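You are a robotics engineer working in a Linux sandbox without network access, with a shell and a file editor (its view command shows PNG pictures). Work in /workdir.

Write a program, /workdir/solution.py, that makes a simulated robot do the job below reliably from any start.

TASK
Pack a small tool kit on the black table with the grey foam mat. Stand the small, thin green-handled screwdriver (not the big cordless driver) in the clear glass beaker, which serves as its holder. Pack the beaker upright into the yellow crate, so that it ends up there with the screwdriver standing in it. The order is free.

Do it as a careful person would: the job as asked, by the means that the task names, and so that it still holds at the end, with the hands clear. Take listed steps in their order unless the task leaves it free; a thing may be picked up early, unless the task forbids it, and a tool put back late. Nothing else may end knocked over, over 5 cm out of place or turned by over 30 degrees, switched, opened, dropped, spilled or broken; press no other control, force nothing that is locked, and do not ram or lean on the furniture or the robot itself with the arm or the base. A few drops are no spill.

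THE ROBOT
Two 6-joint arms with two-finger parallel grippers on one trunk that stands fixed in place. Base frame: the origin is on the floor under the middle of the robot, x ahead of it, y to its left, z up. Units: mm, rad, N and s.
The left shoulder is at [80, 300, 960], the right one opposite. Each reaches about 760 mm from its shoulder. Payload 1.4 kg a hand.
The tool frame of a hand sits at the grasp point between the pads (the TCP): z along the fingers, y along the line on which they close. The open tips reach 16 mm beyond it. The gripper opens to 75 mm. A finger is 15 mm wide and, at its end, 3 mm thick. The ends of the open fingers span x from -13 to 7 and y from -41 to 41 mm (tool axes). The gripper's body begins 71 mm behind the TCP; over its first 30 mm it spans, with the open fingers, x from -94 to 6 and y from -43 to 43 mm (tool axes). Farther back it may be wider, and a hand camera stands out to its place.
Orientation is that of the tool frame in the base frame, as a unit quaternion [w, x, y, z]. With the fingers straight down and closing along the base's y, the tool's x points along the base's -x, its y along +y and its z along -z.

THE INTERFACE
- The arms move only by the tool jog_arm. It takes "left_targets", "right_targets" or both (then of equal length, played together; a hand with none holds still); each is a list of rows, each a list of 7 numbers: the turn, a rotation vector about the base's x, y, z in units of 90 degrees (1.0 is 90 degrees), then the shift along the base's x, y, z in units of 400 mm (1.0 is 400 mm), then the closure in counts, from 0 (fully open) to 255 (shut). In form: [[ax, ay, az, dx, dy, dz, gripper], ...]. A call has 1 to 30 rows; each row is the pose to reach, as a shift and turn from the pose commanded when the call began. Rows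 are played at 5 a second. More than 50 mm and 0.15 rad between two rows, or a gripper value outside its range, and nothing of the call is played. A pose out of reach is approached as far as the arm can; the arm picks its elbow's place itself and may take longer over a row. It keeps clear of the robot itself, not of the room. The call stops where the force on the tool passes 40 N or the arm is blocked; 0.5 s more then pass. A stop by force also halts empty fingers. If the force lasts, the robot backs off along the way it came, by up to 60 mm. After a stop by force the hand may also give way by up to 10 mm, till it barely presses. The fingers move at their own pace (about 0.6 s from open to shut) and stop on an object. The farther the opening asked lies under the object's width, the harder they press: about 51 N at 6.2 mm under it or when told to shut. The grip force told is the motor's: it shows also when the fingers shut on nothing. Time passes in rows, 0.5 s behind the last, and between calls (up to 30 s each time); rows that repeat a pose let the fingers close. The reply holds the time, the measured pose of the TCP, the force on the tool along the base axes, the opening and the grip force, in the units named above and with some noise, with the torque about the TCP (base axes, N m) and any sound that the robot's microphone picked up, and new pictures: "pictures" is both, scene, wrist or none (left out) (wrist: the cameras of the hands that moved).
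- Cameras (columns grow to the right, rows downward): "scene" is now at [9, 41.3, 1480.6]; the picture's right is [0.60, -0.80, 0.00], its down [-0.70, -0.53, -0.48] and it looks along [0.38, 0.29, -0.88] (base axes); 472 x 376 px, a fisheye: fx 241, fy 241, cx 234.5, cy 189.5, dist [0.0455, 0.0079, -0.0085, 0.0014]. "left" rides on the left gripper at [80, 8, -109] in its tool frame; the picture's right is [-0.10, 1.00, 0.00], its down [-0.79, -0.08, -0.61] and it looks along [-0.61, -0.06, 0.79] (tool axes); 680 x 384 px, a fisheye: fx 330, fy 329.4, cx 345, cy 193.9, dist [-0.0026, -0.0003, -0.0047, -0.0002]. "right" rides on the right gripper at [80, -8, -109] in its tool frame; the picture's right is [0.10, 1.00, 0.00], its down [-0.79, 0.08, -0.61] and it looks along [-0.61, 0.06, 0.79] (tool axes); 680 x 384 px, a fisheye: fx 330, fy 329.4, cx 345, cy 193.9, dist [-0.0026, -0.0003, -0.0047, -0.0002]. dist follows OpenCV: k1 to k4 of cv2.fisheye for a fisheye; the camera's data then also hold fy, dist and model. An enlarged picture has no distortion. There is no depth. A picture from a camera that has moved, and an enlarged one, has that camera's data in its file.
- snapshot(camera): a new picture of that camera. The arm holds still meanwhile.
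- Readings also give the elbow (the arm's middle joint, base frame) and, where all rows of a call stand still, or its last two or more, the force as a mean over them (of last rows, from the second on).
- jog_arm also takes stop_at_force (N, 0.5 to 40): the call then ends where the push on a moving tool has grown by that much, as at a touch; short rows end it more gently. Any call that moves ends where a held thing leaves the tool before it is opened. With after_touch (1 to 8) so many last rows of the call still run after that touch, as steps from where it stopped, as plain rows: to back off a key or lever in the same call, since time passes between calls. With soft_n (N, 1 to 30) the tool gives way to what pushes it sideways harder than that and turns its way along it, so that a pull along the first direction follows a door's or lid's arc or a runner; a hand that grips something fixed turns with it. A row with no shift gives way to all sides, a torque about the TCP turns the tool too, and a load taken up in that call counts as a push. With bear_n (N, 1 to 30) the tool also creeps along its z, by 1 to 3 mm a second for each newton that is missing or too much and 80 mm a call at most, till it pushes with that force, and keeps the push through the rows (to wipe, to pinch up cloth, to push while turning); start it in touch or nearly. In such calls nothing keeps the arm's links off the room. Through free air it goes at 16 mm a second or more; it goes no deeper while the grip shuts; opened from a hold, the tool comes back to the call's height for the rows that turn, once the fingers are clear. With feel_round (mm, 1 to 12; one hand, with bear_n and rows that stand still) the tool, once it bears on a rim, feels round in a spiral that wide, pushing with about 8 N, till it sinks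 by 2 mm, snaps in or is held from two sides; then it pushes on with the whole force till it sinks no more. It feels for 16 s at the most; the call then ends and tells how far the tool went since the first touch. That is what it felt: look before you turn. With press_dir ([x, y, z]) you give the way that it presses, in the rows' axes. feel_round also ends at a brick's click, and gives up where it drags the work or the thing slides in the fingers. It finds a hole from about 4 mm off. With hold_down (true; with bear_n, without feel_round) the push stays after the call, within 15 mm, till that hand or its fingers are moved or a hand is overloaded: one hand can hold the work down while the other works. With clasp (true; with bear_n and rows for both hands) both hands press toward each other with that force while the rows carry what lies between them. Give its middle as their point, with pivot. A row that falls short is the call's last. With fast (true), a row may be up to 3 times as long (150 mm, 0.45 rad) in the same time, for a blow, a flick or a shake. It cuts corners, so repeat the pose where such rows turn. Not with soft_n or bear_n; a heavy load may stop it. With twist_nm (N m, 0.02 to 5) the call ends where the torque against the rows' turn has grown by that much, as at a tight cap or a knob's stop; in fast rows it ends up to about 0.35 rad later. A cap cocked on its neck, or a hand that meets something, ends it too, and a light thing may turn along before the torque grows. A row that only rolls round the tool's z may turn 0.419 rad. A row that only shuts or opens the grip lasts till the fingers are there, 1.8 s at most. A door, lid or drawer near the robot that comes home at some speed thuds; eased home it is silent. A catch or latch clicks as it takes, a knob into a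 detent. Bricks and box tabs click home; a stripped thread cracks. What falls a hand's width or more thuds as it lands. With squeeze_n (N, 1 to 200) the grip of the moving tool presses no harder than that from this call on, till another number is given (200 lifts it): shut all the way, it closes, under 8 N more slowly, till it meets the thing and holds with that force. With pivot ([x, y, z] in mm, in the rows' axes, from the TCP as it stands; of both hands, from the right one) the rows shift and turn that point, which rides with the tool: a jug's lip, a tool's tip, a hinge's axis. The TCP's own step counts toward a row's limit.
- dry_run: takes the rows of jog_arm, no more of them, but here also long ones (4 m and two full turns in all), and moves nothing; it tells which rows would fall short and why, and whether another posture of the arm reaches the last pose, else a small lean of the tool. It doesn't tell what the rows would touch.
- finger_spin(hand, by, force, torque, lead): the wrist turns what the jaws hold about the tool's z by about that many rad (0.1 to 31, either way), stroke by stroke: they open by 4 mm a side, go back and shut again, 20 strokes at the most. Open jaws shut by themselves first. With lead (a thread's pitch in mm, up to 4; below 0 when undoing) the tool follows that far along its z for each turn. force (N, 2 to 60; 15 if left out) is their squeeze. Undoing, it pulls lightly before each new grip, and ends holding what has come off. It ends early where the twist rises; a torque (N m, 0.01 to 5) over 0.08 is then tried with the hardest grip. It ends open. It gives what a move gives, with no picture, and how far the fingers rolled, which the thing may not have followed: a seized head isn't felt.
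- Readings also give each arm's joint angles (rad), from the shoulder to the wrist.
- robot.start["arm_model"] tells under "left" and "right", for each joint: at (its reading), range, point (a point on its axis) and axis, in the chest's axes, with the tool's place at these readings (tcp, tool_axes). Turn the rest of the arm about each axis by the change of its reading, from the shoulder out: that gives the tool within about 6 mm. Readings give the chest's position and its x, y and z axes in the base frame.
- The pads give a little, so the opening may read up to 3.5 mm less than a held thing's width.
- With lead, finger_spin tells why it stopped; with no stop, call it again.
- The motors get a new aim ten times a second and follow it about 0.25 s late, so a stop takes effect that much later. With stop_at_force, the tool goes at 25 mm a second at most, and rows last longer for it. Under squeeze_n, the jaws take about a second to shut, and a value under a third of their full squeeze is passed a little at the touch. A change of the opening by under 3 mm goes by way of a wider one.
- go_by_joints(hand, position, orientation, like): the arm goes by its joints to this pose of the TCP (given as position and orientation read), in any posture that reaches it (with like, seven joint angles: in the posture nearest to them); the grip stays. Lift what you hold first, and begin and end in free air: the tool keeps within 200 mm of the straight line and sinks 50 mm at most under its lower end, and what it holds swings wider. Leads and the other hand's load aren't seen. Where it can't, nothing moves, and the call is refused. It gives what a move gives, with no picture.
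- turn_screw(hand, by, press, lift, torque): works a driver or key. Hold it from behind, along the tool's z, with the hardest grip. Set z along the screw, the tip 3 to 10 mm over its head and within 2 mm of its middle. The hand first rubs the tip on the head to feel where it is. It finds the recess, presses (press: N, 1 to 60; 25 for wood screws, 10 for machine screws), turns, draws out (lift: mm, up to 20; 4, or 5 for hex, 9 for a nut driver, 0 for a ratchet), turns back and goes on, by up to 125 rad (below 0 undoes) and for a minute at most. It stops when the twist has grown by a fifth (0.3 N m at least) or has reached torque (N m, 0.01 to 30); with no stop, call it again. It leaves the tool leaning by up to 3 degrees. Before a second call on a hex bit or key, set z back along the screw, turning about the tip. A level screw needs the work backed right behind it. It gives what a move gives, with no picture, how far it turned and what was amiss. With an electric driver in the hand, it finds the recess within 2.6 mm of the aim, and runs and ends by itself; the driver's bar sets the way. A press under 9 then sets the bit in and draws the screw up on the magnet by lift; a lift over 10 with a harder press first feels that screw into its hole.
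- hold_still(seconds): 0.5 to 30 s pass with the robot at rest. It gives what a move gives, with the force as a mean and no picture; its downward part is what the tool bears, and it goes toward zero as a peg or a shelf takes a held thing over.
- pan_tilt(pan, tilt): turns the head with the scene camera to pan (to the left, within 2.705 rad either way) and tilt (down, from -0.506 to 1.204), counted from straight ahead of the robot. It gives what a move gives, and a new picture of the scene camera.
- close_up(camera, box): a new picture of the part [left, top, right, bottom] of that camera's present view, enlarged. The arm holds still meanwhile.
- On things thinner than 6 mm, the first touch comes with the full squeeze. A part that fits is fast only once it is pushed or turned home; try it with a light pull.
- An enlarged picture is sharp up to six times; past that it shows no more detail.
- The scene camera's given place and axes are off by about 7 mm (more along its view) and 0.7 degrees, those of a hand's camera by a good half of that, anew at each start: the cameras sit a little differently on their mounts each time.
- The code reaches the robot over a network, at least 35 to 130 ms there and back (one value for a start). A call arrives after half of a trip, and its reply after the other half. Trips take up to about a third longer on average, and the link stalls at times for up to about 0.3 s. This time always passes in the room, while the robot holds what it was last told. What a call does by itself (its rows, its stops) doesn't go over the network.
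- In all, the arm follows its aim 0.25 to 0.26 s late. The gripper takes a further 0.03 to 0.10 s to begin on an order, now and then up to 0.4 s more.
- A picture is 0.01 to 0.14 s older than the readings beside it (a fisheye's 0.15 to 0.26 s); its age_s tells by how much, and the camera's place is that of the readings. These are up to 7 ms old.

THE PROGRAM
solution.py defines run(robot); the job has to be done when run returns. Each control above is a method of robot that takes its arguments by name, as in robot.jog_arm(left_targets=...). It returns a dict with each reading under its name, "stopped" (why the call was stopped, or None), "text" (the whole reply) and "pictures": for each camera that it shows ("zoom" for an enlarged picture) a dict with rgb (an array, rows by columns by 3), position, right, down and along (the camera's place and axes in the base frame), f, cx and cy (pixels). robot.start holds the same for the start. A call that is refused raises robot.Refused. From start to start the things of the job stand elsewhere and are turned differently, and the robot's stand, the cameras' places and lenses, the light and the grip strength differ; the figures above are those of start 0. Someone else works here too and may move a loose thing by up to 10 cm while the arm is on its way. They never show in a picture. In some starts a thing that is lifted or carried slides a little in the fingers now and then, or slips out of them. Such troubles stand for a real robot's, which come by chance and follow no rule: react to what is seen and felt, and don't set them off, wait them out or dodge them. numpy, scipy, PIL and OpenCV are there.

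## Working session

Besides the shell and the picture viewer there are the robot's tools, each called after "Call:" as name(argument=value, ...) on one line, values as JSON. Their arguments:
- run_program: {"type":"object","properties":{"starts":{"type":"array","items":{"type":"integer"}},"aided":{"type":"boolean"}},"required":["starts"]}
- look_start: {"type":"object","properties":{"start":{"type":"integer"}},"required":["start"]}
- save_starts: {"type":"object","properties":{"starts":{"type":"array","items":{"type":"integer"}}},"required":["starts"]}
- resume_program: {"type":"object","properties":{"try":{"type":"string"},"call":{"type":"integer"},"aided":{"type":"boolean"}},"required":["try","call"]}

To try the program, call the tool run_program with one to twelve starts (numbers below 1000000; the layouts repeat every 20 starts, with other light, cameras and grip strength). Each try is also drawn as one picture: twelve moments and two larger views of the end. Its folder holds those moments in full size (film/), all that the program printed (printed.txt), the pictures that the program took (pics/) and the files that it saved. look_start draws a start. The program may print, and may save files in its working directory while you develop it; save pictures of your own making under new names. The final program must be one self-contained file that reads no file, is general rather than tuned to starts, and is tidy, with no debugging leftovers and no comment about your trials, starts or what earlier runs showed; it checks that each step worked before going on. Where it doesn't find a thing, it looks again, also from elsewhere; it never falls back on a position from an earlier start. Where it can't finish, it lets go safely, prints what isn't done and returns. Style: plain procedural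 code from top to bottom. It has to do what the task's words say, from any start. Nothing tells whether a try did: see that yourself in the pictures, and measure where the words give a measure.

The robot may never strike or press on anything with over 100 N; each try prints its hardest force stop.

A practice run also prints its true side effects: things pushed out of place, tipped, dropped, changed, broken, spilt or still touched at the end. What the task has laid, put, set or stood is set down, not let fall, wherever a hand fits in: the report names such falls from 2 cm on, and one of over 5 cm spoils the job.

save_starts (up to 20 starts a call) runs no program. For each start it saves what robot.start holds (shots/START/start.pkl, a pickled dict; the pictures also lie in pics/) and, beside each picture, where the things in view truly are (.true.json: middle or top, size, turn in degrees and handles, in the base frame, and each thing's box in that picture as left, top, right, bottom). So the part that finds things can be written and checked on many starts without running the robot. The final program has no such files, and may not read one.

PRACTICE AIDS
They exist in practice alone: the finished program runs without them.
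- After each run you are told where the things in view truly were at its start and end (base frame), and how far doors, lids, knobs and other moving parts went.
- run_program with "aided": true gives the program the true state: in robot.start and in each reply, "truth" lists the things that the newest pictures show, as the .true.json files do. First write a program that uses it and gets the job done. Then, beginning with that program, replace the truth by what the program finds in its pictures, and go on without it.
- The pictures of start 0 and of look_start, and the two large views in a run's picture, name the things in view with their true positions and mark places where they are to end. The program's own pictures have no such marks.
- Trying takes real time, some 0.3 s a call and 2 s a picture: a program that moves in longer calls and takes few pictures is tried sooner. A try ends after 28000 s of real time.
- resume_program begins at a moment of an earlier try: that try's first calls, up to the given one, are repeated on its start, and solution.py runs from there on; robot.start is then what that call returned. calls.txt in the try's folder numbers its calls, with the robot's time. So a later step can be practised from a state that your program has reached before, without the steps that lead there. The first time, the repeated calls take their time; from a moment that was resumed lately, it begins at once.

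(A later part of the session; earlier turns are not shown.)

```bash
cd /workdir && cat src/c_arm.py
```

```text
# ---------------------------------------------------------------- the arms

def set_up_arm(start, hand):
    model = start["arm_model"][hand]
    joints = [i for i, axis in enumerate(model["axis"]) if np.any(axis)]
    chest, chest_axes = np.array(start["chest position"]), np.array(start["chest axes"])
    arm = {key: np.array(model[key], float)[joints] for key in ("at", "range", "point", "axis")}
    arm.update(joints=joints, point=arm["point"] @ chest_axes + chest, axis=unit(arm["axis"] @ chest_axes),
               tcp=np.array(model["tcp"]) @ chest_axes + chest,
               tool=Rotation.from_matrix((np.array(model["tool_axes"]) @ chest_axes).T).as_matrix(),
               reading=start, closure=0.0, held=None, parked=False, sighted=False,
               mount=np.zeros(3), mount_score=0.4, error=np.zeros(9))
    arms[hand] = arm


def forward(hand, joints, error=None):
    """Tool positions, axes and Jacobians for rows of joint readings.

    The error holds six joint offsets and a shift; left out, it is the arm's present estimate."""
    arm = arms[hand]
    error = arm["error"] if error is None else error
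    angles = np.atleast_2d(joints) + error[:6] - arm["at"]
    rotation, shift = np.tile(np.eye(3), (len(angles), 1, 1)), np.zeros((len(angles), 3))
    points, axes = [], []
    for angle, point, axis in zip(angles.T, arm["point"], arm["axis"]):
        points.append(rotation @ point + shift)
        axes.append(rotation @ axis)
        rotation = rotation @ turn(angle[:, None] * axis)
        shift = points[-1] - rotation @ point
    position = rotation @ arm["tcp"] + shift
    axes = np.stack(axes, 1)
    jacobian = np.dstack([np.cross(axes, position[:, None] - np.stack(points, 1)), axes])
    return position + error[6:], rotation @ arm["tool"], jacobian.transpose(0, 2, 1)


def inverse(hand, positions, rotations, seed=None):
    """Joint readings for rows of poses, and the room (rad) that each leaves to the arm's limits.

    For a pose that is out of reach, the room is the miss in mm, counted negative."""
    low, high = arms[hand]["range"].T.copy()
    low[2] = 0.2                                     # the elbow stays bent
    positions, rotations = np.atleast_2d(positions), rotations.reshape(-1, 3, 3)
    joints = np.tile([0.0, 0.8, 1.1, 0.9, 1.57, 0.0] if seed is None else seed, (len(positions), 1))
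    weights = np.array([1, 1, 1, 200, 200, 200])
    for _ in range(24):
        position, rotation, jacobian = forward(hand, joints)
        miss = np.c_[positions - position, turn_between(rotation, rotations)] * weights
        back = (jacobian * weights[:, None]).transpose(0, 2, 1)
        pull = apply(back, miss)
        back[((joints <= low) & (pull < 0)) | ((joints >= high) & (pull > 0))] = 0
        change = np.linalg.solve(back @ back.transpose(0, 2, 1) + 60 * np.eye(6), back @ miss[..., None])[..., 0]
        change /= np.maximum(1, np.abs(change).max(1, keepdims=True) / 0.4)
        joints = np.clip(joints + change, low, high)
    room, miss = np.minimum(joints - low, high - joints), np.linalg.norm(miss, axis=1)
    room[:, 2] = 0.35 * (room[:, 2] - 0.2)
    return joints, np.where(miss < 1.0, room.min(1), -miss)


def lifted(hand, joints, by):
    """Rows of joint readings with the tool raised by about so many mm, by the shoulder alone."""
    joints = np.array(joints, float, ndmin=2)
    joints[:, 1] += by / forward(hand, joints)[2][:, 2, 1]
    return joints


def raised(hand, joints):
    """Rows of joint readings, lifted till hand and load are at the safe height."""
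    points, held = hand_points(hand, FULL_OPENING), arms[hand]["held"]
    if held:
        points = np.vstack([points, held["points"]])
    for _ in range(5):
        positions, rotations, _ = forward(hand, joints)
        lowest = positions[:, 2] + (rotations[:, 2] @ points.T).min(1)
        joints = lifted(hand, joints, np.clip(world["mat"] + SAFE_HEIGHT - lowest, 0, 45))
    return joints


def posture(hand, position, rotation, above=0.0):
    """The joint readings for a pose, lifted by so many mm."""
    joints, room = inverse(hand, position, rotation)
    expect(room[0] > -8, f"a place is out of the {hand} arm's reach")
    return lifted(hand, joints, above)[0]


def read_pose(hand):
    reading = arms[hand]["reading"]
    w, x, y, z = reading[hand + "_orientation"]
    return np.array(reading[hand + "_position"]), Rotation.from_quat([x, y, z, w]).as_matrix()


def read_joints(hand):
    return np.array(arms[hand]["reading"][hand + "_joint angles"])[arms[hand]["joints"]]


def read_opening(hand):
    return arms[hand]["reading"][hand + "_grip_width"]


def true_pose(hand, error=None):
    """The tool's pose as read, corrected by the arm's error."""
    position, rotation = read_pose(hand)
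    plain, true = forward(hand, read_joints(hand), np.zeros(9)), forward(hand, read_joints(hand), error)
    return position + true[0][0] - plain[0][0], true[1][0] @ plain[1][0].T @ rotation


def present_joints(hand):
    return inverse(hand, *true_pose(hand), seed=read_joints(hand))[0][0]


def expect_free(hand, condition, trouble):
    """Like expect, but later plans keep the wrist away from where it was held up."""
    if not condition:
        position, rotation = true_pose(hand)
        world["stops"].append(position + rotation @ WRIST)
        raise Trouble(trouble)


def jog(robot, hand, rows, **options):
    arm = arms[hand]
    targets = [[float(value) for value in row] + [arm["closure"]] for row in rows]
    arm["reading"] = robot.jog_arm(**{hand + "_targets": targets}, **options)
    stopped, held = arm["reading"]["stopped"], arm["held"]
    if held and (stopped or read_opening(hand) < held["width"] / 2):
        arm["reading"] = robot.hold_still(seconds=1.5)
        if read_opening(hand) < 2.5:
            arm["held"] = None
            raise Trouble(f"the {held['name']} slipped out of the fingers")
    expect_free(hand, not stopped, f"the {hand} arm was {stopped}")


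def follow(robot, hand, waypoints, pace=24.0, **options):
    """Pass through joint waypoints, the first being the present one, at pace mm a row."""
    path = np.vstack([np.linspace(a, b, 8, endpoint=False) for a, b in zip(waypoints, waypoints[1:])]
                     + [waypoints[-1]])
    positions, rotations, _ = forward(hand, path, np.zeros(9))
    lengths = np.maximum(np.linalg.norm(np.diff(positions, axis=0), axis=1),
                         260 * np.linalg.norm(turn_between(rotations[:-1], rotations[1:]), axis=1))
    covered = np.r_[0, np.cumsum(lengths + 1e-6)]
    marks = np.linspace(0, covered[-1], int(np.ceil(covered[-1] / pace)) + 1)
    path = np.array([np.interp(np.r_[marks, [covered[-1]] * 2], covered, angles) for angles in path.T]).T
    positions, rotations, _ = forward(hand, path, np.zeros(9))
    arms[hand]["parked"] = False
    for first in range(0, len(path) - 1, 30):
        part = slice(first + 1, first + 31)
        rows = np.c_[turn_between(rotations[first], rotations[part]) / (np.pi / 2),
                     (positions[part] - positions[first]) / 400]
        jog(robot, hand, rows, **options)


def move(robot, hand, goal, pace=15.0, **options):
    follow(robot, hand, [present_joints(hand), goal], pace, **options)


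def lower(robot, hand, goal):
    """Move slowly, and no farther than to a firm touch."""
    move(robot, hand, goal, pace=5.0, stop_at_force=GUARD)


def settle(robot, hand, goal, within=1.5):
    """Move to the goal and take up what the soft joints leave over, most closely between the fingers."""
    (position,), (rotation,), _ = forward(hand, goal)
    for _ in range(5):
        now, now_rotation = true_pose(hand)
        miss = position - now
        if abs(miss @ rotation[:, 1]) < within and np.hypot(*miss[:2]) < 2.5 * within and abs(miss[2]) < 7 \
                and np.linalg.norm(turn_between(now_rotation, rotation)) < 0.04:
            return
        move(robot, hand, goal)
    expect(np.linalg.norm(position - true_pose(hand)[0]) < 14, f"the {hand} hand did not get to its place")


def travel(robot, hand, goal):
    """Rise to the safe height and go to the goal, or to that height over it."""
    for _ in range(3):
        start = present_joints(hand)
        if start[1] - raised(hand, start)[0, 1] > 0.04:
            move(robot, hand, raised(hand, start)[0])
    start = present_joints(hand)
    follow(robot, hand, [start, *raised(hand, np.linspace(start, goal, 12))])


def park(robot, hand):
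    """Get the arm out of the scene camera's way: drawn back over its base, or only swung aside if it holds a thing."""
    arm = arms[hand]
    if not arm["parked"]:
        rest = present_joints(hand)[1:] if arm["held"] else [-0.25, 2.1, 1.3, 1.57, arm["at"][5]]
        travel(robot, hand, np.r_[arm["at"][0], rest])
        arm["parked"] = True


def hover(robot, hand, goal):
    """With the other arm out of the way, travel to the safe height over the goal and come to rest there."""
    park(robot, HANDS[1 - HANDS.index(hand)])
    travel(robot, hand, goal)
    settle(robot, hand, raised(hand, goal)[0], 3.0)


def set_opening(robot, hand, opening, **options):
    arms[hand]["closure"] = float(np.clip(255 * (1 - opening / FULL_OPENING), 0, 255))
    jog(robot, hand, np.zeros((3, 6)), **options)
    return read_opening(hand)


# ---------------------------------------------------------------- the hands' cameras

def on_tool(hand, camera):
    """A picture of the hand's camera, with its place in the tool frame as the readings give it."""
    position, rotation = read_pose(hand)
    return moved_camera(camera, rotation.T, -rotation.T @ position)


def mounted(hand, camera):
    return moved_camera(camera, np.eye(3), arms[hand]["mount"])


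def in_world(hand, camera, error=None):
    position, rotation = true_pose(hand, error)
    return moved_camera(mounted(hand, camera), rotation, position)


def hand_picture(robot, hand):
    reply = robot.snapshot(camera=hand)
    return on_tool(hand, reply["pictures"][hand])


def fit_mount(hand, camera):
    """Tell from the fingers' outline how the camera sits on its mount, if they show better than before."""
    edges = FINGER_EDGES + [0, read_opening(hand) / 2, 0]
    points = np.linspace(edges[:, 0], edges[:, 1], 16)[1:-1].reshape(-1, 3)
    ways = np.tile(edges[:, 1] - edges[:, 0], (14, 1))
    points, ways = np.vstack([points, points * [1, -1, 1]]), np.vstack([ways, ways * [1, -1, 1]])
    tangents = unit(project(camera, points + 0.01 * ways) - project(camera, points))
    outward = np.sign(points[:, 1:2]) * np.c_[-tangents[:, 1], tangents[:, 0]]
    shift = np.zeros(3)
    for step, count, blur in ((1.5, 8, 2.5), (0.5, 4, 1.2), (0.2, 3, 1.0)):
        shifts = shift + np.stack(combinations(*[step * np.arange(-count, count + 1)] * 3), -1)
        pixels = project(camera, points - shifts[:, None])
        down, right = (map_coordinates(slope, [pixels[..., 1], pixels[..., 0]], order=1)
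                       for slope in np.gradient(blur * log_brightness(camera, blur)))
        scores = np.tanh((right * outward[:, 0] + down * outward[:, 1]) / 0.25).mean(1)
        shift = shifts[scores.argmax()]
    if scores.max() > arms[hand]["mount_score"]:
        arms[hand].update(mount=shift, mount_score=scores.max())


def behind_fingers(hand, camera):
    fingers = finger_points(read_opening(hand))
    mask = np.any([silhouette(mounted(hand, camera), finger) for finger in np.split(fingers, 2)], 0)
    mask[int(0.74 * len(mask)):] = True
    return grown(mask, 8)


def sight_crate(hand, camera):
    """Update the arm's error from the crate's outline in the hand's picture, if that fits."""
    arm = arms[hand]
    outline = yellow_outline(camera, behind_fingers(hand, camera))
    if len(outline) < 60:
        return False
    crate = crate_points(world["crate"], world["crate_yaw"])
    drift = np.r_[np.radians([0.05, 0.05, 0.05, 0.4, 0.4, 0.4]), 1.2, 1.2, 1.2]
    spread = np.linalg.cholesky(arm["doubt"] + np.diag(drift ** 2))

    def gaps(x):
        return outline_gaps(in_world(hand, camera, arm["error"] + spread @ x), outline, crate)

    def residuals(x, scale):
        return np.r_[softened(gaps(x), scale) * np.sqrt(40 / len(outline)) / scale, x]

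    x = np.zeros(9)
    for scale in (10.0, 3.0, 1.2, 0.6):
        fit = least_squares(residuals, x, args=(scale,), diff_step=None, max_nfev=15)
        x = fit.x
    if np.mean(np.abs(gaps(x)) < 1.5) < 0.6 or np.linalg.norm(x) > 6:
        return False
    arm.update(error=arm["error"] + spread @ x, doubt=spread @ np.linalg.inv(fit.jac.T @ fit.jac) @ spread.T)
    return True


def look_from_above(robot, hand, place, back, height, least_lean):
    """A picture of the hand's camera, with the hand so far short of a place and so high over it."""
    toward = place - arms[hand]["point"][0]
    yaw, distance = azimuth(toward), np.hypot(*toward[:2])
    position = place - max(back, distance - 490) * heading(yaw) + height * UP
    leans = np.radians(np.arange(least_lean, 70, 3))
    joints, room = inverse(hand, np.tile(position, (len(leans), 1)), attitude(yaw, leans))
    expect(room.max() > 0.03, f"a viewpoint is out of the {hand} arm's reach")
    hover(robot, hand, joints[np.argmax(room > 0.03)])
    return hand_picture(robot, hand)


def get_bearings(robot, hand):
    """Show the crate to the hand's camera, once, to learn where that hand truly is."""
    arm = arms[hand]
    if arm["sighted"]:
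        return
    arm.update(error=np.zeros(9), doubt=np.diag(np.r_[np.radians([0.7, 0.7, 1, 3, 3, 3]), 12, 12, 12] ** 2))
    set_opening(robot, hand, FULL_OPENING)
    sightings = 0
    for view in ((150, 135, 42), (110, 150, 30), (190, 150, 35), (170, 120, 45)):
        camera = look_from_above(robot, hand, world["crate"], *view)
        fit_mount(hand, camera)
        sightings += sight_crate(hand, camera)
        if sightings == 2:
            break
    check_crate(robot)
    expect(sightings, f"the {hand} hand's camera did not find the crate")
    arm["sighted"] = True


def search_by_hand(robot, find):
    """Look round the crate with the hands' cameras; find takes a picture to a result or None."""
    distances = {hand: np.linalg.norm(world["crate"] - arms[hand]["point"][0]) for hand in HANDS}
    for hand in sorted([hand for hand in HANDS if distances[hand] < 750], key=distances.get):
        get_bearings(robot, hand)
        for back, aside in ((60, 120), (60, 0), (60, -150), (220, -150), (220, 0), (220, 120)):
            place = world["crate"] + aside * heading(world["edge_yaw"] + np.pi / 2)
            found = find(in_world(hand, look_from_above(robot, hand, place, back, 140, 10)))
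            if found is not None:
                return found
    return None
```

```bash
cd /workdir && cat src/d_plan.py
```

```text
# ---------------------------------------------------------------- planning

def gap_to_wall(sideways, above):
    return np.where((sideways > 0) & (above > 0), np.hypot(sideways, above), np.maximum(sideways, above))


def clearance(points, positions, rotations, ground, beaker=None):
    """For rows of poses, how well points of the tool keep off the crate, the beaker, the ground and clutter,
    off the furniture beyond the mat's ends, and off places where an arm was stopped."""
    placed = positions[:, None] + points @ rotations.transpose(0, 2, 1)
    height = placed[..., 2] - world["mat"]
    gaps = gap_to_wall(np.abs(outside_crate(placed) + CRATE_WALL / 2) - CRATE_WALL / 2, height - CRATE_HEIGHT)
    if beaker is not None:
        radius = np.linalg.norm((placed - beaker)[..., :2], axis=-1)
        gaps = np.minimum(gaps, gap_to_wall(np.abs(radius - BEAKER_RADIUS + 1) - 1,
                                            placed[..., 2] - beaker[2] - BEAKER_HEIGHT))
    upper = points[:, 2] < -15
    gaps[:, upper] = np.minimum(gaps[:, upper], placed[:, upper, 2] - ground)
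    clutter = clutter_at(placed)
    brush = np.where(clutter > 0, clutter + 6 - height, 0).clip(0, None)[:, upper].max(1)
    along = table_place(placed)[1]
    beyond = np.maximum(along.max(1) - world["sides"][1], world["sides"][0] - along.min(1))
    merit = np.minimum(gaps.min(1), 14.0) - 0.25 * brush - (np.maximum(beyond + 60, 0) / 13) ** 2
    for stop in world["stops"]:
        merit -= 0.25 * np.maximum(50 - np.linalg.norm((positions + rotations @ WRIST - stop)[:, :2], axis=1), 0)
    return merit


def rate_poses(hand, positions, rotations, opening, ground, beaker=None, approach=25.0):
    """Merit of rows of poses, each with its approach from above; far below zero if out of reach."""
    merit = np.full(len(positions), -100.0)
    rows = np.nonzero(np.linalg.norm(positions - arms[hand]["point"][1], axis=1) < 770)[0]
    if len(rows):
        joints, room = inverse(hand, positions[rows], rotations[rows])
        rows, joints, room = rows[room > 0.02], joints[room > 0.02], room[room > 0.02]
    if len(rows):
        points = hand_points(hand, opening)
        gaps = [clearance(points, *forward(hand, lifted(hand, joints, above))[:2], ground, beaker)
                for above in (0.0, approach)]
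        merit[rows] = np.minimum(*gaps) - 150 * np.maximum(0.11 - room, 0)
    return merit


def beaker_grasps(foot, yaw, lean, depth):
    """Poses that hold a beaker standing at foot, so far under its rim."""
    return foot + (BEAKER_HEIGHT - depth) * UP + 2 * heading(yaw), attitude(yaw, lean)


def rate_beaker_grasps(hand, foot, leans, depth, opening):
    """For each lean, the best yaw at which to grasp or release a beaker at foot, and its merit."""
    lean, off = combinations(leans, np.radians(np.arange(-50, 51, 5)))
    yaw = azimuth(foot - arms[hand]["point"][0]) + off
    merit = rate_poses(hand, *beaker_grasps(foot, yaw, lean, depth), opening, world["mat"], approach=30.0)
    merit = (merit - 2.0 * np.abs(off)).reshape(len(leans), -1)
    return yaw.reshape(merit.shape)[np.arange(len(leans)), merit.argmax(1)], merit.max(1)


def plan_carry(floor):
    """The merit, hand and grasp (yaw, lean, depth) with which to take the beaker and set it on that floor."""
    leans = np.radians(np.arange(24, 78, 2))
    options = []
    for hand in HANDS:
        for depth in BEAKER_GRIPS:
            yaws, taking = rate_beaker_grasps(hand, world["beaker"], leans, depth, FULL_OPENING)
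            _, setting = rate_beaker_grasps(hand, floor, leans, depth, CRATE_OPENING)
            merit = np.minimum(np.minimum(taking, setting), 7) + 0.1 * (taking + setting) - 4 * np.abs(leans - 0.7)
            best = merit.argmax()
            options.append((merit[best] + 0.2 * (depth - 24), hand, (yaws[best], leans[best], depth)))
    return max(options)


def plan_beaker():
    """The hand and the grasp for the beaker, and a spot on the mat for it if no one grasp takes it to the crate."""
    merit, hand, grasp = plan_carry(crate_floor())
    spot = None
    if merit < -8:
        spots = from_table_place(45.0, np.arange(*world["sides"], 10.0))
        way = np.linalg.norm(spots - world["beaker"], axis=1) + 1.1 * np.linalg.norm(spots - world["crate"], axis=1)
        crowding = clutter_at(spots[:, None] + circle(28, 8)).max(1) + 50 * (outside_crate(spots) < 65)
        spot = spots[np.argmin(way + 20 * crowding)]
        merit, hand, grasp = plan_carry(spot)
        expect(merit > -10 and np.linalg.norm(spot - world["beaker"]) > 25, "the beaker is out of reach")
    return hand, grasp, spot


def driver_grasps(middle, axis, facing, lean, bank, behind):
    """Poses that pinch a lying handle with the finger ends on the ground, so far behind its green middle.

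    With facing 1 the tip points to the side of the hand's camera, with -1 away from it."""
    rotations = attitude(azimuth(-facing[:, None] * axis), lean, bank)
    ends = FINGER_END @ rotations.transpose(0, 2, 1)
    weights = np.exp(-ends[..., 2] / 2)
    pinch = (ends * weights[..., None]).sum(1) / weights.sum(1, keepdims=True)
    pinch[:, 2] = ends[..., 2].min(1) + HANDLE_RADIUS
    return middle - behind[:, None] * axis - pinch, rotations


def in_hand(middle, axis, positions, rotations):
    """The screwdriver's middle and axis in the tool frames."""
    back = np.swapaxes(rotations, -1, -2)
    return apply(back, middle - positions), apply(back, axis)


def rate_insertions(hand, middle, axis):
    """Poses that hold the screwdriver (middle and axis in the tool frame) tip down in the beaker."""
    spin, slant = combinations(np.radians(np.arange(0, 360, 12)), np.radians([-20, -10, 0, 10, 18, 26]))
    rotations = attitude(spin, np.arctan2(axis[0], axis[2]) - slant)
    down = rotations @ axis
    tip = world["beaker"] + (BEAKER_FLOOR + 4) * UP + 38 * down * [1, 1, 0]
    positions = tip - TO_TIP * down - rotations @ middle
    merit = rate_poses(hand, positions, rotations, NARROW_OPENING, world["mat"], world["beaker"], approach=40.0)
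    outward = np.cos(spin - azimuth(world["beaker"] - arms[hand]["point"][0]))
    return positions, rotations, merit - 8 * np.abs(slant - 0.15) + outward - 1


def insertable_grasps(hand):
    """The facings and leans of grasps from which the tip can go into the beaker, with their merits."""
    facing, lean = combinations([1.0, -1.0], np.radians(np.arange(-48, 49, 6)))
    facing, lean = facing[facing * lean < 0.05], lean[facing * lean < 0.05]
    middle, axis, zero = np.zeros(3), heading(0.0), np.zeros(len(lean))
    held = in_hand(middle, axis, *driver_grasps(middle, axis, facing, lean, zero, zero + END_GRIP))
    merit = np.array([rate_insertions(hand, *pose)[2].max() for pose in zip(*held)])
    return facing[merit > 0], lean[merit > 0], merit[merit > 0]


def rate_driver_grasps(hand, middle, axis, facing, lean, bank, behind):
    positions, rotations = driver_grasps(middle, axis, facing, lean, bank, behind)
    ground = np.min(middle[..., 2], initial=world["mat"] + HANDLE_RADIUS) - HANDLE_RADIUS
    merit = rate_poses(hand, positions, rotations, NARROW_OPENING, ground, world["beaker"])
    return merit - 10 * np.abs(bank)


def free_spots():
    """Middles and axes with which the screwdriver fits on the bare strip, and their margins to its borders."""
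    along, inward, yaw = combinations(np.arange(world["sides"][0] + 40, world["sides"][1] - 40, 25.0),
                                      [-30.0, -40.0], np.radians(np.arange(0, 360, 6)))
    middle = from_table_place(inward, along) + (HANDLE_RADIUS - MAT_THICKNESS) * UP
    axis = heading(yaw)
    body = middle[:, None] + np.linspace(-TO_END, TO_TIP, 7)[:, None] * axis[:, None]
    depth = -table_place(body)[0]
    margin = np.minimum(depth[:, :5] - 10, world["strip_width"] - 18 - depth[:, :5]).min(1)
    free = (margin > 4) & (depth.min(1) > 8) & (clutter_at(body[:, :, None] + circle(18, 8)).max((1, 2)) == 0)
    return middle[free], axis[free], margin[free]


def plan_put_down(hand, grasp, insertable):
    """Where to lay the screwdriver so that a second grasp can stand it tip down.

    Returns the merit, the screwdriver's middle and axis there, and the hand's bank."""
    middle, axis, margin = free_spots()
    spot, bank = combinations(np.arange(len(middle)), BANKS)
    ones = np.ones(len(spot))
    laying = rate_driver_grasps(hand, middle[spot], axis[spot], grasp[0] * ones, grasp[1] * ones, bank,
                                grasp[3] * ones).reshape(-1, len(BANKS))
    spot, way, bank = combinations(np.nonzero(laying.max(1) > -3)[0], np.arange(len(insertable[0])), BANKS)
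    if not len(spot):
        return -100.0, None, None, None
    again = rate_driver_grasps(hand, middle[spot], axis[spot], insertable[0][way], insertable[1][way], bank,
                               END_GRIP + 0 * bank)
    parts = np.array([laying.max(1)[spot], again, insertable[2][way]])
    best = np.argmax(parts.min(0) + 0.3 * parts.sum(0) + 0.3 * np.minimum(margin[spot], 18))
    return parts[:, best].min(), middle[spot[best]], axis[spot[best]], BANKS[laying[spot[best]].argmax()]


def plan_driver():
    """The hand and the grasp (facing, lean, bank, behind) for the screwdriver, and where to lay it first, if at all."""
    middle, axis = world["driver"]
    direct, indirect = [(-100.0,)], [(-100.0,)]
    insertable = {}
    for hand in HANDS:
        if np.linalg.norm(middle - arms[hand]["point"][1]) > 760:
            continue
        insertable[hand] = facings, leans, inserting = insertable_grasps(hand)
        if len(leans):
            way, bank = combinations(np.arange(len(leans)), BANKS)
            grasps = np.array([facings[way], leans[way], bank, END_GRIP + 0 * bank])
            taking = rate_driver_grasps(hand, middle, axis, *grasps)
            merit = np.minimum(taking, inserting[way]) + 0.2 * (taking + inserting[way] - 20)
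            direct.append((merit.max(), hand, tuple(grasps[:, merit.argmax()])))
        grasps = np.array(combinations([1.0, -1.0], np.radians(np.arange(-30, 55, 3)), BANKS, [-6.0, 2.0, 10.0, 20.0]))
        merit = rate_driver_grasps(hand, middle, axis, *grasps) - 0.08 * np.abs(grasps[3] - 8) - 3 * np.abs(grasps[1] - 0.3)
        indirect.append((merit.max(), hand, tuple(grasps[:, merit.argmax()])))
    direct, indirect = max(direct), max(indirect)
    if direct[0] < -1 and indirect[0] > -10:
        _, hand, grasp = indirect
        merit, *spot = plan_put_down(hand, grasp, insertable[hand])
        if merit > max(direct[0] + 3, -4):
            return hand, grasp, spot
    expect(direct[0] > -10, "the screwdriver is out of reach")
    return (*direct[1:], None)
```

```bash
cd /workdir && cat src/e_act.py; cat src/z_dev.py; cat ed.py
```

```text
# ---------------------------------------------------------------- the steps

def touch_down(robot, hand, position, rotation):
    """Lower the hand to a pose at which it or its load meets the ground, and on in short steps till it rests.

    Returns how far above that pose it came to rest."""
    lower(robot, hand, posture(hand, position, rotation, 3.0))
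    height, stalls = true_pose(hand)[0][2] - position[2], 0
    while stalls < (1 if height < 6 else 2) and height > -10:
        jog(robot, hand, np.outer([0.5, 1, 1], [0, 0, 0, 0, 0, -3.5 / 400]))
        before, height = height, true_pose(hand)[0][2] - position[2]
        stalls = stalls + 1 if before - height < 1.2 else 0
    return height


def let_go(robot, hand, opening):
    arms[hand]["held"] = None
    set_opening(robot, hand, opening)


def grip(robot, hand, name, narrowest, widest, opening):
    """Shut the fingers on a thing; if the width is not that thing's, open them again and give it up."""
    width = set_opening(robot, hand, 0.0, squeeze_n=SQUEEZE)
    if not narrowest < width < widest:
        let_go(robot, hand, opening)
        raise Trouble(f"the fingers missed the {name}")
    arms[hand]["held"] = held = dict(name=name, width=width, opening=opening, origin=true_pose(hand))
    return held


def check_beaker(robot, hand, camera):
    """With a hand over the beaker, make sure by the scene camera or that hand's picture that it is still there.

    If it was found again just where it had seemed to be missing, it is merely hidden from this pose."""
    foot, score = beaker_near(robot, world["beaker"], 7)
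    if score > 0.4:
        world["beaker"] = foot
    if score < 0.25 and beaker_outlined(in_world(hand, camera), world["beaker"]) < 0.5:
        missed, world["missed"] = world["missed"], world["beaker"]
        expect(np.linalg.norm(world["beaker"] - missed) < 5, "the beaker was moved")


def take_beaker(robot):
    """Grasp the beaker by its upper part. Returns the hand that holds it."""
    hand = None
    while hand is None or not arms[hand]["sighted"]:
        if hand:
            get_bearings(robot, hand)
        hand, grasp, spot = plan_beaker()

    def goal(above):
        return posture(hand, *beaker_grasps(world["beaker"], *grasp), above)

    set_opening(robot, hand, FULL_OPENING)
    hover(robot, hand, goal(0))
    move(robot, hand, goal(grasp[2] + 32))
    camera = hand_picture(robot, hand)
    fit_mount(hand, camera)
    check_crate(robot)
    sight_crate(hand, camera)
    check_beaker(robot, hand, camera)
    settle(robot, hand, goal(grasp[2] + 26))
    for _ in range(2):
        lower(robot, hand, goal(0))
        depth = world["beaker"][2] + BEAKER_HEIGHT - true_pose(hand)[0][2]
        if depth > grasp[2] - 3:
            break
    expect_free(hand, depth > 11, "the fingers did not get down beside the beaker")
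    settle(robot, hand, goal(grasp[2] - depth), 2.5)
    held = grip(robot, hand, "beaker", 52, 64, FULL_OPENING)
    position, rotation = true_pose(hand)
    foot = rotation.T @ (world["beaker"] - position) * [1, 0, 1]
    held.update(foot=foot, points=foot + circle(BEAKER_RADIUS, 12) @ rotation, depth=depth, spot=spot,
                lean=np.arctan2(-rotation[2, 0], -rotation[2, 2]))
    return hand


def set_beaker(robot, hand):
    """Set the held beaker down in the middle of the crate, or on its spot on the way there."""
    held = arms[hand]["held"]
    floor = crate_floor() if held["spot"] is None else held["spot"]
    yaws, merits = rate_beaker_grasps(hand, floor, np.array([held["lean"]]), held["depth"], CRATE_OPENING)
    if merits[0] < -14:
        put_back(robot, hand)
        raise Trouble("the crate is out of reach with this grasp")
    rotation = attitude(yaws[0], held["lean"])
    position = floor - rotation @ held["foot"]
    hover(robot, hand, posture(hand, position, rotation))
    check_crate(robot)
    lower(robot, hand, posture(hand, position, rotation, 30.0))
    expect(touch_down(robot, hand, position, rotation) < 45, "the beaker did not get down to its place")
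    let_go(robot, hand, CRATE_OPENING)


def take_driver(robot):
    """Pinch the lying screwdriver. Returns the hand that holds it."""
    hand, grasp, spot = plan_driver()
    get_bearings(robot, hand)

    def pose(driver):
        positions, rotations = driver_grasps(*driver, *np.array(grasp)[:, None])
        return positions[0], rotations[0]

    set_opening(robot, hand, NARROW_OPENING)
    hover(robot, hand, posture(hand, *pose(world["driver"])))
    check_crate(robot)
    move(robot, hand, posture(hand, *pose(world["driver"]), 42.0))
    camera = hand_picture(robot, hand)
    sight_crate(hand, camera)
    driver = lying_driver(in_world(hand, camera), world["driver"][0], 22.0)
    expect(driver and driver[1] @ world["driver"][1] > 0.95, "the screwdriver was moved")
    position, rotation = pose(driver)
    settle(robot, hand, posture(hand, position, rotation, 24.0))
    expect(touch_down(robot, hand, position, rotation) < 9.5, "the fingers did not get down beside the screwdriver")
    held = grip(robot, hand, "screwdriver", 8, 17, NARROW_OPENING)
    reached, rotation = true_pose(hand)
    middle, axis = in_hand(*driver, np.r_[reached[:2], position[2]], rotation)
    middle, axis = middle * [1, 0, 1], unit(axis * [1, 0, 1])
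    held.update(middle=middle, axis=axis, points=middle + np.outer([-TO_END, TO_TIP], axis), spot=spot)
    return hand


def lay_driver(robot, hand):
    """Lay the held screwdriver on its spot, ready for the grasp that stands it up."""
    held = arms[hand]["held"]
    middle, axis, bank = held["spot"]
    facing = np.sign(held["axis"][0])
    rotation = attitude(azimuth(-facing * axis), np.arctan2(-facing * held["axis"][2], facing * held["axis"][0]), bank)
    position = middle - rotation @ held["middle"]
    hover(robot, hand, posture(hand, position, rotation))
    move(robot, hand, posture(hand, position, rotation, 30.0))
    expect(touch_down(robot, hand, position, rotation) < 25, "the screwdriver did not get down to the table")
    let_go(robot, hand, NARROW_OPENING)


def insert_driver(robot, hand):
    """Lower the held screwdriver, tip down, into the beaker and let go just over its floor."""
    held = arms[hand]["held"]

    def pose():
        positions, rotations, merit = rate_insertions(hand, held["middle"], held["axis"])
        if merit.max() < -10:
            put_back(robot, hand)
            raise Trouble("the beaker is out of reach with this grasp")
        return positions[merit.argmax()], rotations[merit.argmax()]

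    hover(robot, hand, posture(hand, *pose()))
    camera = hand_picture(robot, hand)
    check_crate(robot)
    sight_crate(hand, camera)
    check_beaker(robot, hand, camera)
    position, rotation = pose()
    settle(robot, hand, posture(hand, position, rotation, 95.0), 2.5)
    lower(robot, hand, posture(hand, position, rotation, 25.0))
    sight_crate(hand, hand_picture(robot, hand))
    lower(robot, hand, posture(hand, position, rotation))
    expect(true_pose(hand)[0][2] - position[2] < 25, "the screwdriver did not go into the beaker")
    let_go(robot, hand, NARROW_OPENING)


def put_back(robot, hand):
    """Set what the hand holds down where it was taken."""
    held = arms[hand]["held"]
    hover(robot, hand, posture(hand, *held["origin"]))
    touch_down(robot, hand, *held["origin"])
    let_go(robot, hand, held["opening"])


def locate_beaker(robot):
    def find(camera):
        foot, score = beaker_candidates(camera, world["crate"], 250, 1.0, 1)[0]
        return foot if score > 0.4 and outside_crate(foot) > 0 else None

    foot = find_beaker(robot)
    world["beaker"] = search_by_hand(robot, find) if foot is None else foot
    expect(world["beaker"] is not None, "no upright beaker was found")


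def locate_driver(robot, wide):
    level = world["crate"] + HANDLE_RADIUS * UP
    world["driver"] = find_driver(robot, wide) or search_by_hand(robot, lambda camera: lying_driver(camera, level, 300))
    expect(world["driver"], "the screwdriver was not found")


def work(robot):
    """Look at the table and do the one step that is due. Returns True once the job is seen to be done."""
    for hand in HANDS:
        park(robot, hand)
    expect(("crate" in world and refind_crate(robot)) or find_crate(robot), "the yellow crate was not found")
    hand = next((hand for hand in HANDS if arms[hand]["held"]), None)
    if hand is None:
        wide = scene_close_up(robot, world["crate"], 112)
        map_table(wide)
        locate_beaker(robot)
        world["packed"] = outside_crate(world["beaker"]) < 0
        if not world["packed"]:
            hand = take_beaker(robot)
        elif driver_stands_in_beaker(robot):
            return True
        else:
            locate_driver(robot, wide)
            hand = take_driver(robot)
    elif world["packed"]:
        world["beaker"] = find_beaker(robot)
        if world["beaker"] is None:
            put_back(robot, hand)
            raise Trouble("no upright beaker was found")
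    if not world["packed"]:
        set_beaker(robot, hand)
    elif arms[hand]["held"]["spot"]:
        lay_driver(robot, hand)
    else:
        insert_driver(robot, hand)
    return False


def run(robot):
    world.clear()
    world.update(mat=BENCH_HEIGHT, stops=[], missed=np.zeros(3), packed=False)
    for hand in HANDS:
        set_up_arm(robot.start, hand)
    troubles = []
    for _ in range(ROUNDS):
        try:
            if work(robot):
                print("Done: the beaker is upright in the crate, and the screwdriver stands in it.")
                return
        except (Trouble, robot.Refused) as trouble:
            print(f"Trouble: {trouble}.")
            troubles.append(str(trouble))
            if troubles.count(str(trouble)) == 4:
                break
    for hand in HANDS * 2:
        try:
            if arms[hand]["held"]:
                put_back(robot, hand)
            park(robot, hand)
        except (Trouble, robot.Refused) as trouble:
            print(f"Trouble while letting go: {trouble}.")
    print("Not done: " + ("" if world["packed"] else "the beaker was not seen upright in the crate, and ")
          + "the screwdriver was not seen standing in the beaker.")


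# ======== development wrapper
import pickle, time, functools, traceback, copy
np.set_printoptions(precision=1, suppress=True, linewidth=200)
LOG = []; TRACE = []; STACK = []; NOW = {'t': 0, 'truth': None}
def _short(v):
    if isinstance(v, dict): return '{..}'
    if isinstance(v, (tuple, list)): return '(' + ','.join(_short(x) for x in v) + ')'
    if isinstance(v, np.ndarray): return np.array2string(v, precision=2 if np.abs(v).max(initial=0) < 7 else 1, separator=',').replace(' ', '') if v.size <= 6 else f'<{v.shape}>'
    if isinstance(v, (float, np.floating)): return f'{v:.2f}'
    if isinstance(v, Proxy): return ''
    if callable(v): return getattr(v, '__name__', '?')
    return str(v)
def _tr(s): TRACE.append(f"{NOW['t']:6.1f} " + '  ' * len(STACK) + s)
class Proxy:
    def __init__(s, r): s.r = r; s.start = r.start; s.Refused = r.Refused; LOG.append(('start', [], {}, r.start, None, None))
    def __getattr__(s, n):
        def f(**kw):
            r = getattr(s.r, n)(**kw)
            LOG.append((n, list(STACK), kw, r, {k: v for k, v in world.items() if k not in ('view', 'clutter')}, {h: {k: copy.copy(v) for k, v in a.items() if k != 'reading'} for h, a in arms.items()}))
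            NOW['t'] = r.get('time_s', NOW['t'])
            extra = [l for l in r['text'].split('\n') if not l.startswith(('left_', 'right_', 'time_s', 'chest', 'head')) and 'joints allow' not in l and 'times; it has' not in l and l.strip()]
            if n == 'jog_arm':
                h = 'left' if 'left_targets' in kw else 'right'; old = arms[h]['reading']; arms[h]['reading'] = r
                _tr(f"#{len(LOG)-1} jog {h[0]} n={len(kw[h+'_targets'])} d={_short(np.array(kw[h+'_targets'][-1][3:6])*400)} -> {_short(true_pose(h)[0])} F={r[h+'_contact_force']} w={r[h+'_grip_width']} g={r[h+'_gripper_force']} {r['stopped'] or ''} {extra or ''}")
                arms[h]['reading'] = old
            else: _tr(f"#{len(LOG)-1} {n} {kw.get('camera','')} {extra or ''}")
            return r
        return f
def _wrap(name):
    g = globals()[name]
    @functools.wraps(g)
    def f(*a, **k):
        i = len(TRACE); _tr(f"{name}({','.join(_short(x) for x in a)})"); STACK.append(name); t0 = time.process_time()
        try: r = g(*a, **k)
        except Trouble as t: TRACE[i] += f' !! {t}'; raise
        finally: STACK.pop()
        more = ''
        if name == 'sight_crate': e = arms[a[0]]['error']; more = f" err {np.degrees(e[:6])} {e[6:]} tcp {true_pose(a[0])[0]-read_pose(a[0])[0]}"
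        if name == 'fit_mount': more = f" {arms[a[0]]['mount']} {arms[a[0]]['mount_score']:.2f}"
        if name == 'map_table': more = f" edge {world['edge']} yaw {np.degrees(world['edge_yaw']):.0f} strip {world['strip_width']} sides {world['sides']}"
        if name in ('find_crate', 'refind_crate') and r: more = f" {world['crate']} {np.degrees(world['crate_yaw']):.1f}"
        dt = time.process_time() - t0
        TRACE[i] += f" => {_short(r)}{more}" + (f" [{dt:.1f}s]" if dt > 1.5 else '')
        return r
    globals()[name] = f
WRAP = 'find_crate refind_crate check_crate beaker_outlined hover map_table find_beaker beaker_near lying_driver find_driver driver_stands_in_beaker sight_crate fit_mount get_bearings plan_beaker plan_driver take_beaker set_beaker take_driver lay_driver insert_driver work touch_down settle park travel let_go put_back search_by_hand check_beaker held_driver held_beaker'.split()
for _n in WRAP:
    if _n in globals(): _wrap(_n)
_run = run
def run(robot):
    try: _run(Proxy(robot))
    except Exception: print(traceback.format_exc()[-900:])
    pickle.dump(LOG, open('log.pkl', 'wb')); open('trace.txt', 'w').write('\n'.join(TRACE) + '\n')
def sub(p,*pairs):
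    s=open(p).read()
    for a,b in pairs:
        if isinstance(a,tuple):
            i=s.index(a[0]); j=s.index(a[1],i) if a[1] else len(s); s=s[:i]+b+s[j:]
        else:
            assert a in s,a; s=s.replace(a,b)
    open(p,'w').write(s)
```

```bash
cd /workdir && ls; ls tries 2>/dev/null | tail -20; cat tr.sh; cat rp.py
```

```text
build.sh
cov.py
ed.py
f1.pkl
f1.py
f2.py
f3.py
f4.py
g1.py
inj1.py
inj2.py
kin.py
mont.py
mv.py
o1.py
o2.py
o3.py
o4.py
o5.py
o6.py
o7.py
o8.py
o9.py
ov.py
p1.py
pics
prog.py
rp.py
runs
s1.py
shots
solution.py
src
src_v010
start0
t1.py
t2.py
t3.py
t4.py
tl.py
tr.sh
vis.py
x1.py
x2.py
xlib.py
#!/bin/bash
# tr.sh run from-pattern nlines
grep -vE "park\(|travel\(|close_up|snapshot|get_bear" runs/$1*/trace.txt | awk "/$2/{n=1} n" | head -${3:-60} | sed 's/<(3, 3)>//; s/{..},*//; s/  */ /g' | cut -c1-170
import pickle,glob,numpy as np,cv2,sys,copy
import prog as P
from xlib import truth
np.set_printoptions(precision=1,suppress=True,linewidth=200)
W=P.world
def load(run):
    return pickle.load(open(sorted(glob.glob(f'runs/{run}*/log.pkl'),key=len)[0],'rb'))
def state(L,i):
    """world/arms as they were when call i was made; readings of call i"""
    W.clear(); W.update(L[i][4])
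    for h in P.HANDS:
        P.arms[h]=dict(L[i][5][h]); j=i
        while h+'_position' not in L[j][3]: j-=1
        P.arms[h]['reading']=L[j][3]
    for j in range(i,0,-1):
        if L[j][0]=='pan_tilt': W['view']=L[j][3]['pictures']['scene']; break
def pic(L,i):
    p=L[i][3]['pictures']; return p[list(p)[0]]
def save(L,idx,out='pics/m.png',cols=2,scale=1.0,size=(680,384)):
    ims=[]
    for i in idx:
        im=pic(L,i)['rgb'][...,::-1].copy(); s=min(size[0]/im.shape[1],size[1]/im.shape[0]); im=cv2.resize(im,None,fx=s,fy=s,interpolation=cv2.INTER_AREA)
        c=np.zeros((size[1],size[0],3),np.uint8); c[:im.shape[0],:im.shape[1]]=im[:size[1],:size[0]]; cv2.putText(c,str(i),(5,20),0,.7,(0,255,255),2); ims.append(c)
    while len(ims)%cols: ims.append(ims[0]*0)
    cv2.imwrite(out,cv2.resize(np.vstack([np.hstack(ims[k:k+cols]) for k in range(0,len(ims),cols)]),None,fx=scale,fy=scale))
if __name__=='__main__':
    L=load(sys.argv[1]); save(L,[int(a) for a in sys.argv[3:]],cols=int(sys.argv[2]))
```

```bash
cd /workdir && ls runs | tail -20; ./tr.sh 014_start238 plan_driver 50
```

```text
011_start3
011_start8
012_start101
012_start102
012_start104
012_start105
012_start106
012_start107
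012_start109
012_start113
012_start118
012_start16
012_start17
012_start19
013_start204
013_start217
013_start218
014_start224
014_start237
014_start238
 112.8 plan_driver() !! the screwdriver is out of reach
 112.8 work() => False [3.5s]
 116.7 #73 jog l n=12 d=[-144.8,-50.7,-3.9] -> [111.8,453.5,1030.8] F=[1.7, -1.0, 1.1] w=70.1 g=0.1 
 116.7 refind_crate() => True [376.8 464.7 894.2] 32.9
 116.7 map_table() => None edge [337.2 425.1 894.2] yaw 45 strip 94.0 sides (np.float64(-360.57734865080073), np.float64(203.7413153384335))
 116.7 find_beaker() => [384.3,468.7,898.2]
 116.7 beaker_near(,[376.8,464.7,898.2],42) => ([384.3,468.7,898.2],0.72)
 116.7 driver_stands_in_beaker() => False
 116.7 search_by_hand(,<lambda>) => ([340.9,587.9,900.7],[-0.87,-0.48,0.])
 116.7 hover(,left,[-0.83,0.1,1.51,1.35,1.55,0.]) => None
 120.8 #78 jog l n=12 d=[139.2,52.2,3.9] -> [246.7,507.4,1032.4] F=[-1.8, -2.0, -2.4] w=70.1 g=0.1 
 120.8 settle(,left,[-0.83,0.1,1.51,1.35,1.55,0.],3.00) => None
 122.1 #79 jog l n=3 d=[4.48,-1.76,1.83] -> [250.6,505.8,1034.5] F=[-2.3, -2.3, -2.1] w=70.1 g=0.2 
 122.1 lying_driver([376.8,464.7,900.7],300) => ([340.9,587.9,900.7],[-0.87,-0.48,0.])
 122.1 take_driver() => left [2.6s]
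 122.1 plan_driver() => (left,(1.00,0.00,-0.10,10.00),([358.8,346.9,892.7],[-0.41,0.91,0.],0.00)) [2.3s]
 127.6 #81 jog l n=3 d=[0.,0.,0.] -> [251.7,505.,1034.7] F=[-1.4, -0.2, -1.2] w=27.1 g=0.1 
 127.6 hover(,left,[-0.81,0.84,0.95,1.39,1.46,-0.3]) => None
 129.9 #82 jog l n=8 d=[92.7,87.2,-14.6] -> [343.9,589.2,1022.8] F=[-5.5, -4.4, -2.8] w=27.1 g=0.1 
 129.9 settle(,left,[-0.81,0.56,0.95,1.39,1.46,-0.3],3.00) => None
 129.9 check_crate() => None
 132.1 #84 jog l n=7 d=[3.4,5.5,-70.6] -> [348.6,596.5,954.4] F=[-2.4, -3.0, -0.9] w=27.1 g=0.1 
 132.1 sight_crate(left,) => True err [ 0.4 -0.1 0.3 0.1 0.7 -0. ] [-5.6 -6.7 6.6] tcp [-6. -8.4 6.3]
 132.1 lying_driver([340.9,587.9,900.7],22.00) => ([341.6,588.3,900.7],[-0.87,-0.48,0.])
 132.1 settle(,left,[-0.81,0.77,0.96,1.38,1.46,-0.3]) => None
 133.9 #86 jog l n=4 d=[-4.3,-2.1,-21.6] -> [349.2,593.8,934.8] F=[-0.3, -1.6, 1.0] w=27.1 g=0.0 
 133.9 touch_down(,left,[345.3,592.2,910.1],) => 3.40
 136.0 #87 jog l n=7 d=[-3.6,-1.3,-21.8] -> [345.7,592.6,913.7] F=[-4.3, -5.7, -0.9] w=27.0 g=0.1 
 137.2 #88 jog l n=3 d=[0.,0.,-3.5] -> [346.,593.1,913.5] F=[3.0, 3.2, 4.6] w=27.0 g=0.1 
 139.1 #89 jog l n=3 d=[0.,0.,0.] -> [345.2,594.2,912.8] F=[-2.6, -4.2, 1.1] w=12.8 g=29.5 
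 139.1 lay_driver(,left) => None
 139.1 hover(,left,[-0.04,0.25,1.88,1.,1.55,-1.18]) => None
 141.7 #90 jog l n=10 d=[-0.8,-0.8,115.3] -> [343.5,593.8,1012.6] F=[4.7, 3.2, 1.5] w=12.8 g=29.7 
 146.6 #91 jog l n=21 d=[18.2,-253.9,21.3] -> [360.9,339.4,1038.6] F=[1.7, 1.5, 2.2] w=12.8 g=29.0 
 146.6 settle(,left,[-0.04,-0.2,1.88,1.,1.55,-1.18],3.00) => None
 149.3 #92 jog l n=10 d=[5.6,2.2,-106.5] -> [367.7,342.1,936.7] F=[-1.4, 0.3, 0.9] w=12.8 g=29.0 
 149.3 touch_down(,left,[361.2,341.5,902.4],) => 0.33
 151.7 #93 jog l n=9 d=[-5.8,-0.6,-31.5] -> [361.4,341.6,905.7] F=[-1.6, 0.5, 0.8] w=12.8 g=29.3 
 153.0 #94 jog l n=3 d=[0.,0.,-3.5] -> [361.9,341.2,903.] F=[-0.5, 0.8, 1.5] w=12.8 g=29.4 
 154.3 #95 jog l n=3 d=[0.,0.,-3.5] -> [362.,341.7,902.7] F=[0.2, -0.5, 3.4] w=12.8 g=29.5 
 154.3 let_go(,left,27.00) => None
 155.7 #96 jog l n=3 d=[0.,0.,0.] -> [361.4,342.3,901.7] F=[1.6, -0.7, 4.5] w=26.9 g=0.2 
 155.7 work() !! injected put back 2
 158.6 #97 jog l n=11 d=[-0.7,-0.,133.1] -> [362.1,340.9,1028.6] F=[2.2, 0.8, -0.5] w=26.8 g=0.1 
 162.5 #98 jog l n=16 d=[-253.2,115.3,1.8] -> [109.7,457.8,1032.7] F=[1.4, 0.2, 2.5] w=26.8 g=0.1 
 162.5 refind_crate() => True [376.8 464.7 894.2] 32.9
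 162.5 map_table() => None edge [337.2 425.1 894.2] yaw 45 strip 94.0 sides (np.float64(-360.5852198674712), np.float64(212.21701738688824))
 162.5 find_beaker() => [383.8,468.2,898.2]
 162.5 beaker_near(,[376.8,464.7,898.2],42) => ([383.8,468.2,898.2],0.73)
 162.5 driver_stands_in_beaker() => False
```

```bash
cd /workdir && grep -nE "plan_driver|lying_driver|take_driver" runs/014_start238/trace.txt | cut -c1-200; cat runs/014_start238/printed.txt | tail; cat inj2.py
```

```text
173: 112.8     lying_driver({..},[376.8,464.7,900.7],300) => ([341.5,588.1,900.7],[-0.87,-0.49,0.])
174: 112.8   take_driver() !! the screwdriver is out of reach
175: 112.8     plan_driver() !! the screwdriver is out of reach
199: 122.1     lying_driver({..},[376.8,464.7,900.7],300) => ([340.9,587.9,900.7],[-0.87,-0.48,0.])
200: 122.1   take_driver() => left [2.6s]
201: 122.1     plan_driver() => (left,(1.00,0.00,-0.10,10.00),([358.8,346.9,892.7],[-0.41,0.91,0.],0.00)) [2.3s]
214: 132.1     lying_driver({..},[340.9,587.9,900.7],22.00) => ([341.6,588.3,900.7],[-0.87,-0.48,0.])
252: 162.5     lying_driver({..},[360.5,353.2,892.7],25) => ([360.4,352.1,892.7],[-0.39,0.92,0.])
253: 162.5   take_driver() => left
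254: 162.5     plan_driver() => (left,(1.00,-0.63,0.00,24.00),None)
268: 173.1     lying_driver({..},[360.4,352.1,892.7],22.00) => ([360.5,352.8,892.7],[-0.42,0.91,0.])
309: 206.4     lying_driver({..},[364.,353.,892.7],25) => ([363.7,351.9,892.7],[-0.4,0.92,0.])
310: 206.4   take_driver() => left
311: 206.4     plan_driver() => (left,(1.00,-0.63,0.00,24.00),None)
325: 217.0     lying_driver({..},[363.7,351.9,892.7],22.00) => ([363.7,352.4,892.7],[-0.41,0.91,0.])
354: 234.7     lying_driver({..},[388.,347.1,892.7],25) => ([388.1,347.3,892.7],[-0.76,-0.65,0.])
355: 234.7   take_driver() !! the screwdriver was moved
356: 234.7     plan_driver() => (left,(1.00,0.79,0.10,-6.00),([438.,281.8,892.7],[-0.41,0.91,0.],0.00))
369: 245.1     lying_driver({..},[388.1,347.3,892.7],22.00) => None
387: 252.6     lying_driver({..},[387.6,347.1,892.7],25) => ([388.2,347.4,892.7],[-0.76,-0.64,0.])
388: 252.6   take_driver() !! the screwdriver was moved
389: 252.6     plan_driver() => (left,(1.00,0.79,0.10,-6.00),([429.4,276.2,892.7],[-0.41,0.91,0.],0.00))
402: 263.1     lying_driver({..},[388.2,347.4,892.7],22.00) => None
420: 270.4     lying_driver({..},[387.5,347.2,892.7],25) => ([388.2,347.4,892.7],[-0.76,-0.64,0.])
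421: 270.4   take_driver() !! the screwdriver was moved
422: 270.4     plan_driver() => (left,(1.00,0.84,0.00,-6.00),([430.9,274.7,892.7],[-0.41,0.91,0.],0.00))
435: 281.4     lying_driver({..},[388.2,347.4,892.7],22.00) => None
453: 289.3     lying_driver({..},[387.1,346.9,892.7],25) => ([388.1,347.3,892.7],[-0.76,-0.65,0.])
454: 289.3   take_driver() !! the screwdriver was moved
455: 289.3     plan_driver() => (left,(1.00,0.79,0.10,-6.00),([305.8,400.,892.7],[-0.59,0.81,0.],0.21))
468: 300.1     lying_driver({..},[388.1,347.3,892.7],22.00) => None
Trouble: injected put back.
Trouble: the screwdriver is out of reach.
Trouble: injected put back 2.
Trouble: injected drop.
Trouble: the screwdriver was moved.
Trouble: the screwdriver was moved.
Trouble: the screwdriver was moved.
Trouble: the screwdriver was moved.
Not done: the screwdriver was not seen standing in the beaker.

# fault injection
def _once(name, result, times=1):
    g = globals()[name]; n = [0]
    def f(*a, **k):
        n[0] += 1
        return result if n[0] <= times else g(*a, **k)
    globals()[name] = f
_once('find_beaker', None); _once('find_driver', None, 2)
_sb, _id, _n = set_beaker, insert_driver, [0, 0]
def set_beaker(robot, hand):
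    _n[0] += 1
    if _n[0] > 1: return _sb(robot, hand)
    travel(robot, hand, present_joints(hand) + [0.15, 0, 0, 0, 0, 0]); put_back(robot, hand); raise Trouble('injected put back')
def insert_driver(robot, hand):
    _n[1] += 1
    if _n[1] > 2: return _id(robot, hand)
    if _n[1] == 1:
        travel(robot, hand, present_joints(hand) + [-0.15, 0, 0, 0, 0, 0]); put_back(robot, hand); raise Trouble('injected put back 2')
    travel(robot, hand, present_joints(hand)); let_go(robot, hand, 27.0); raise Trouble('injected drop')
```

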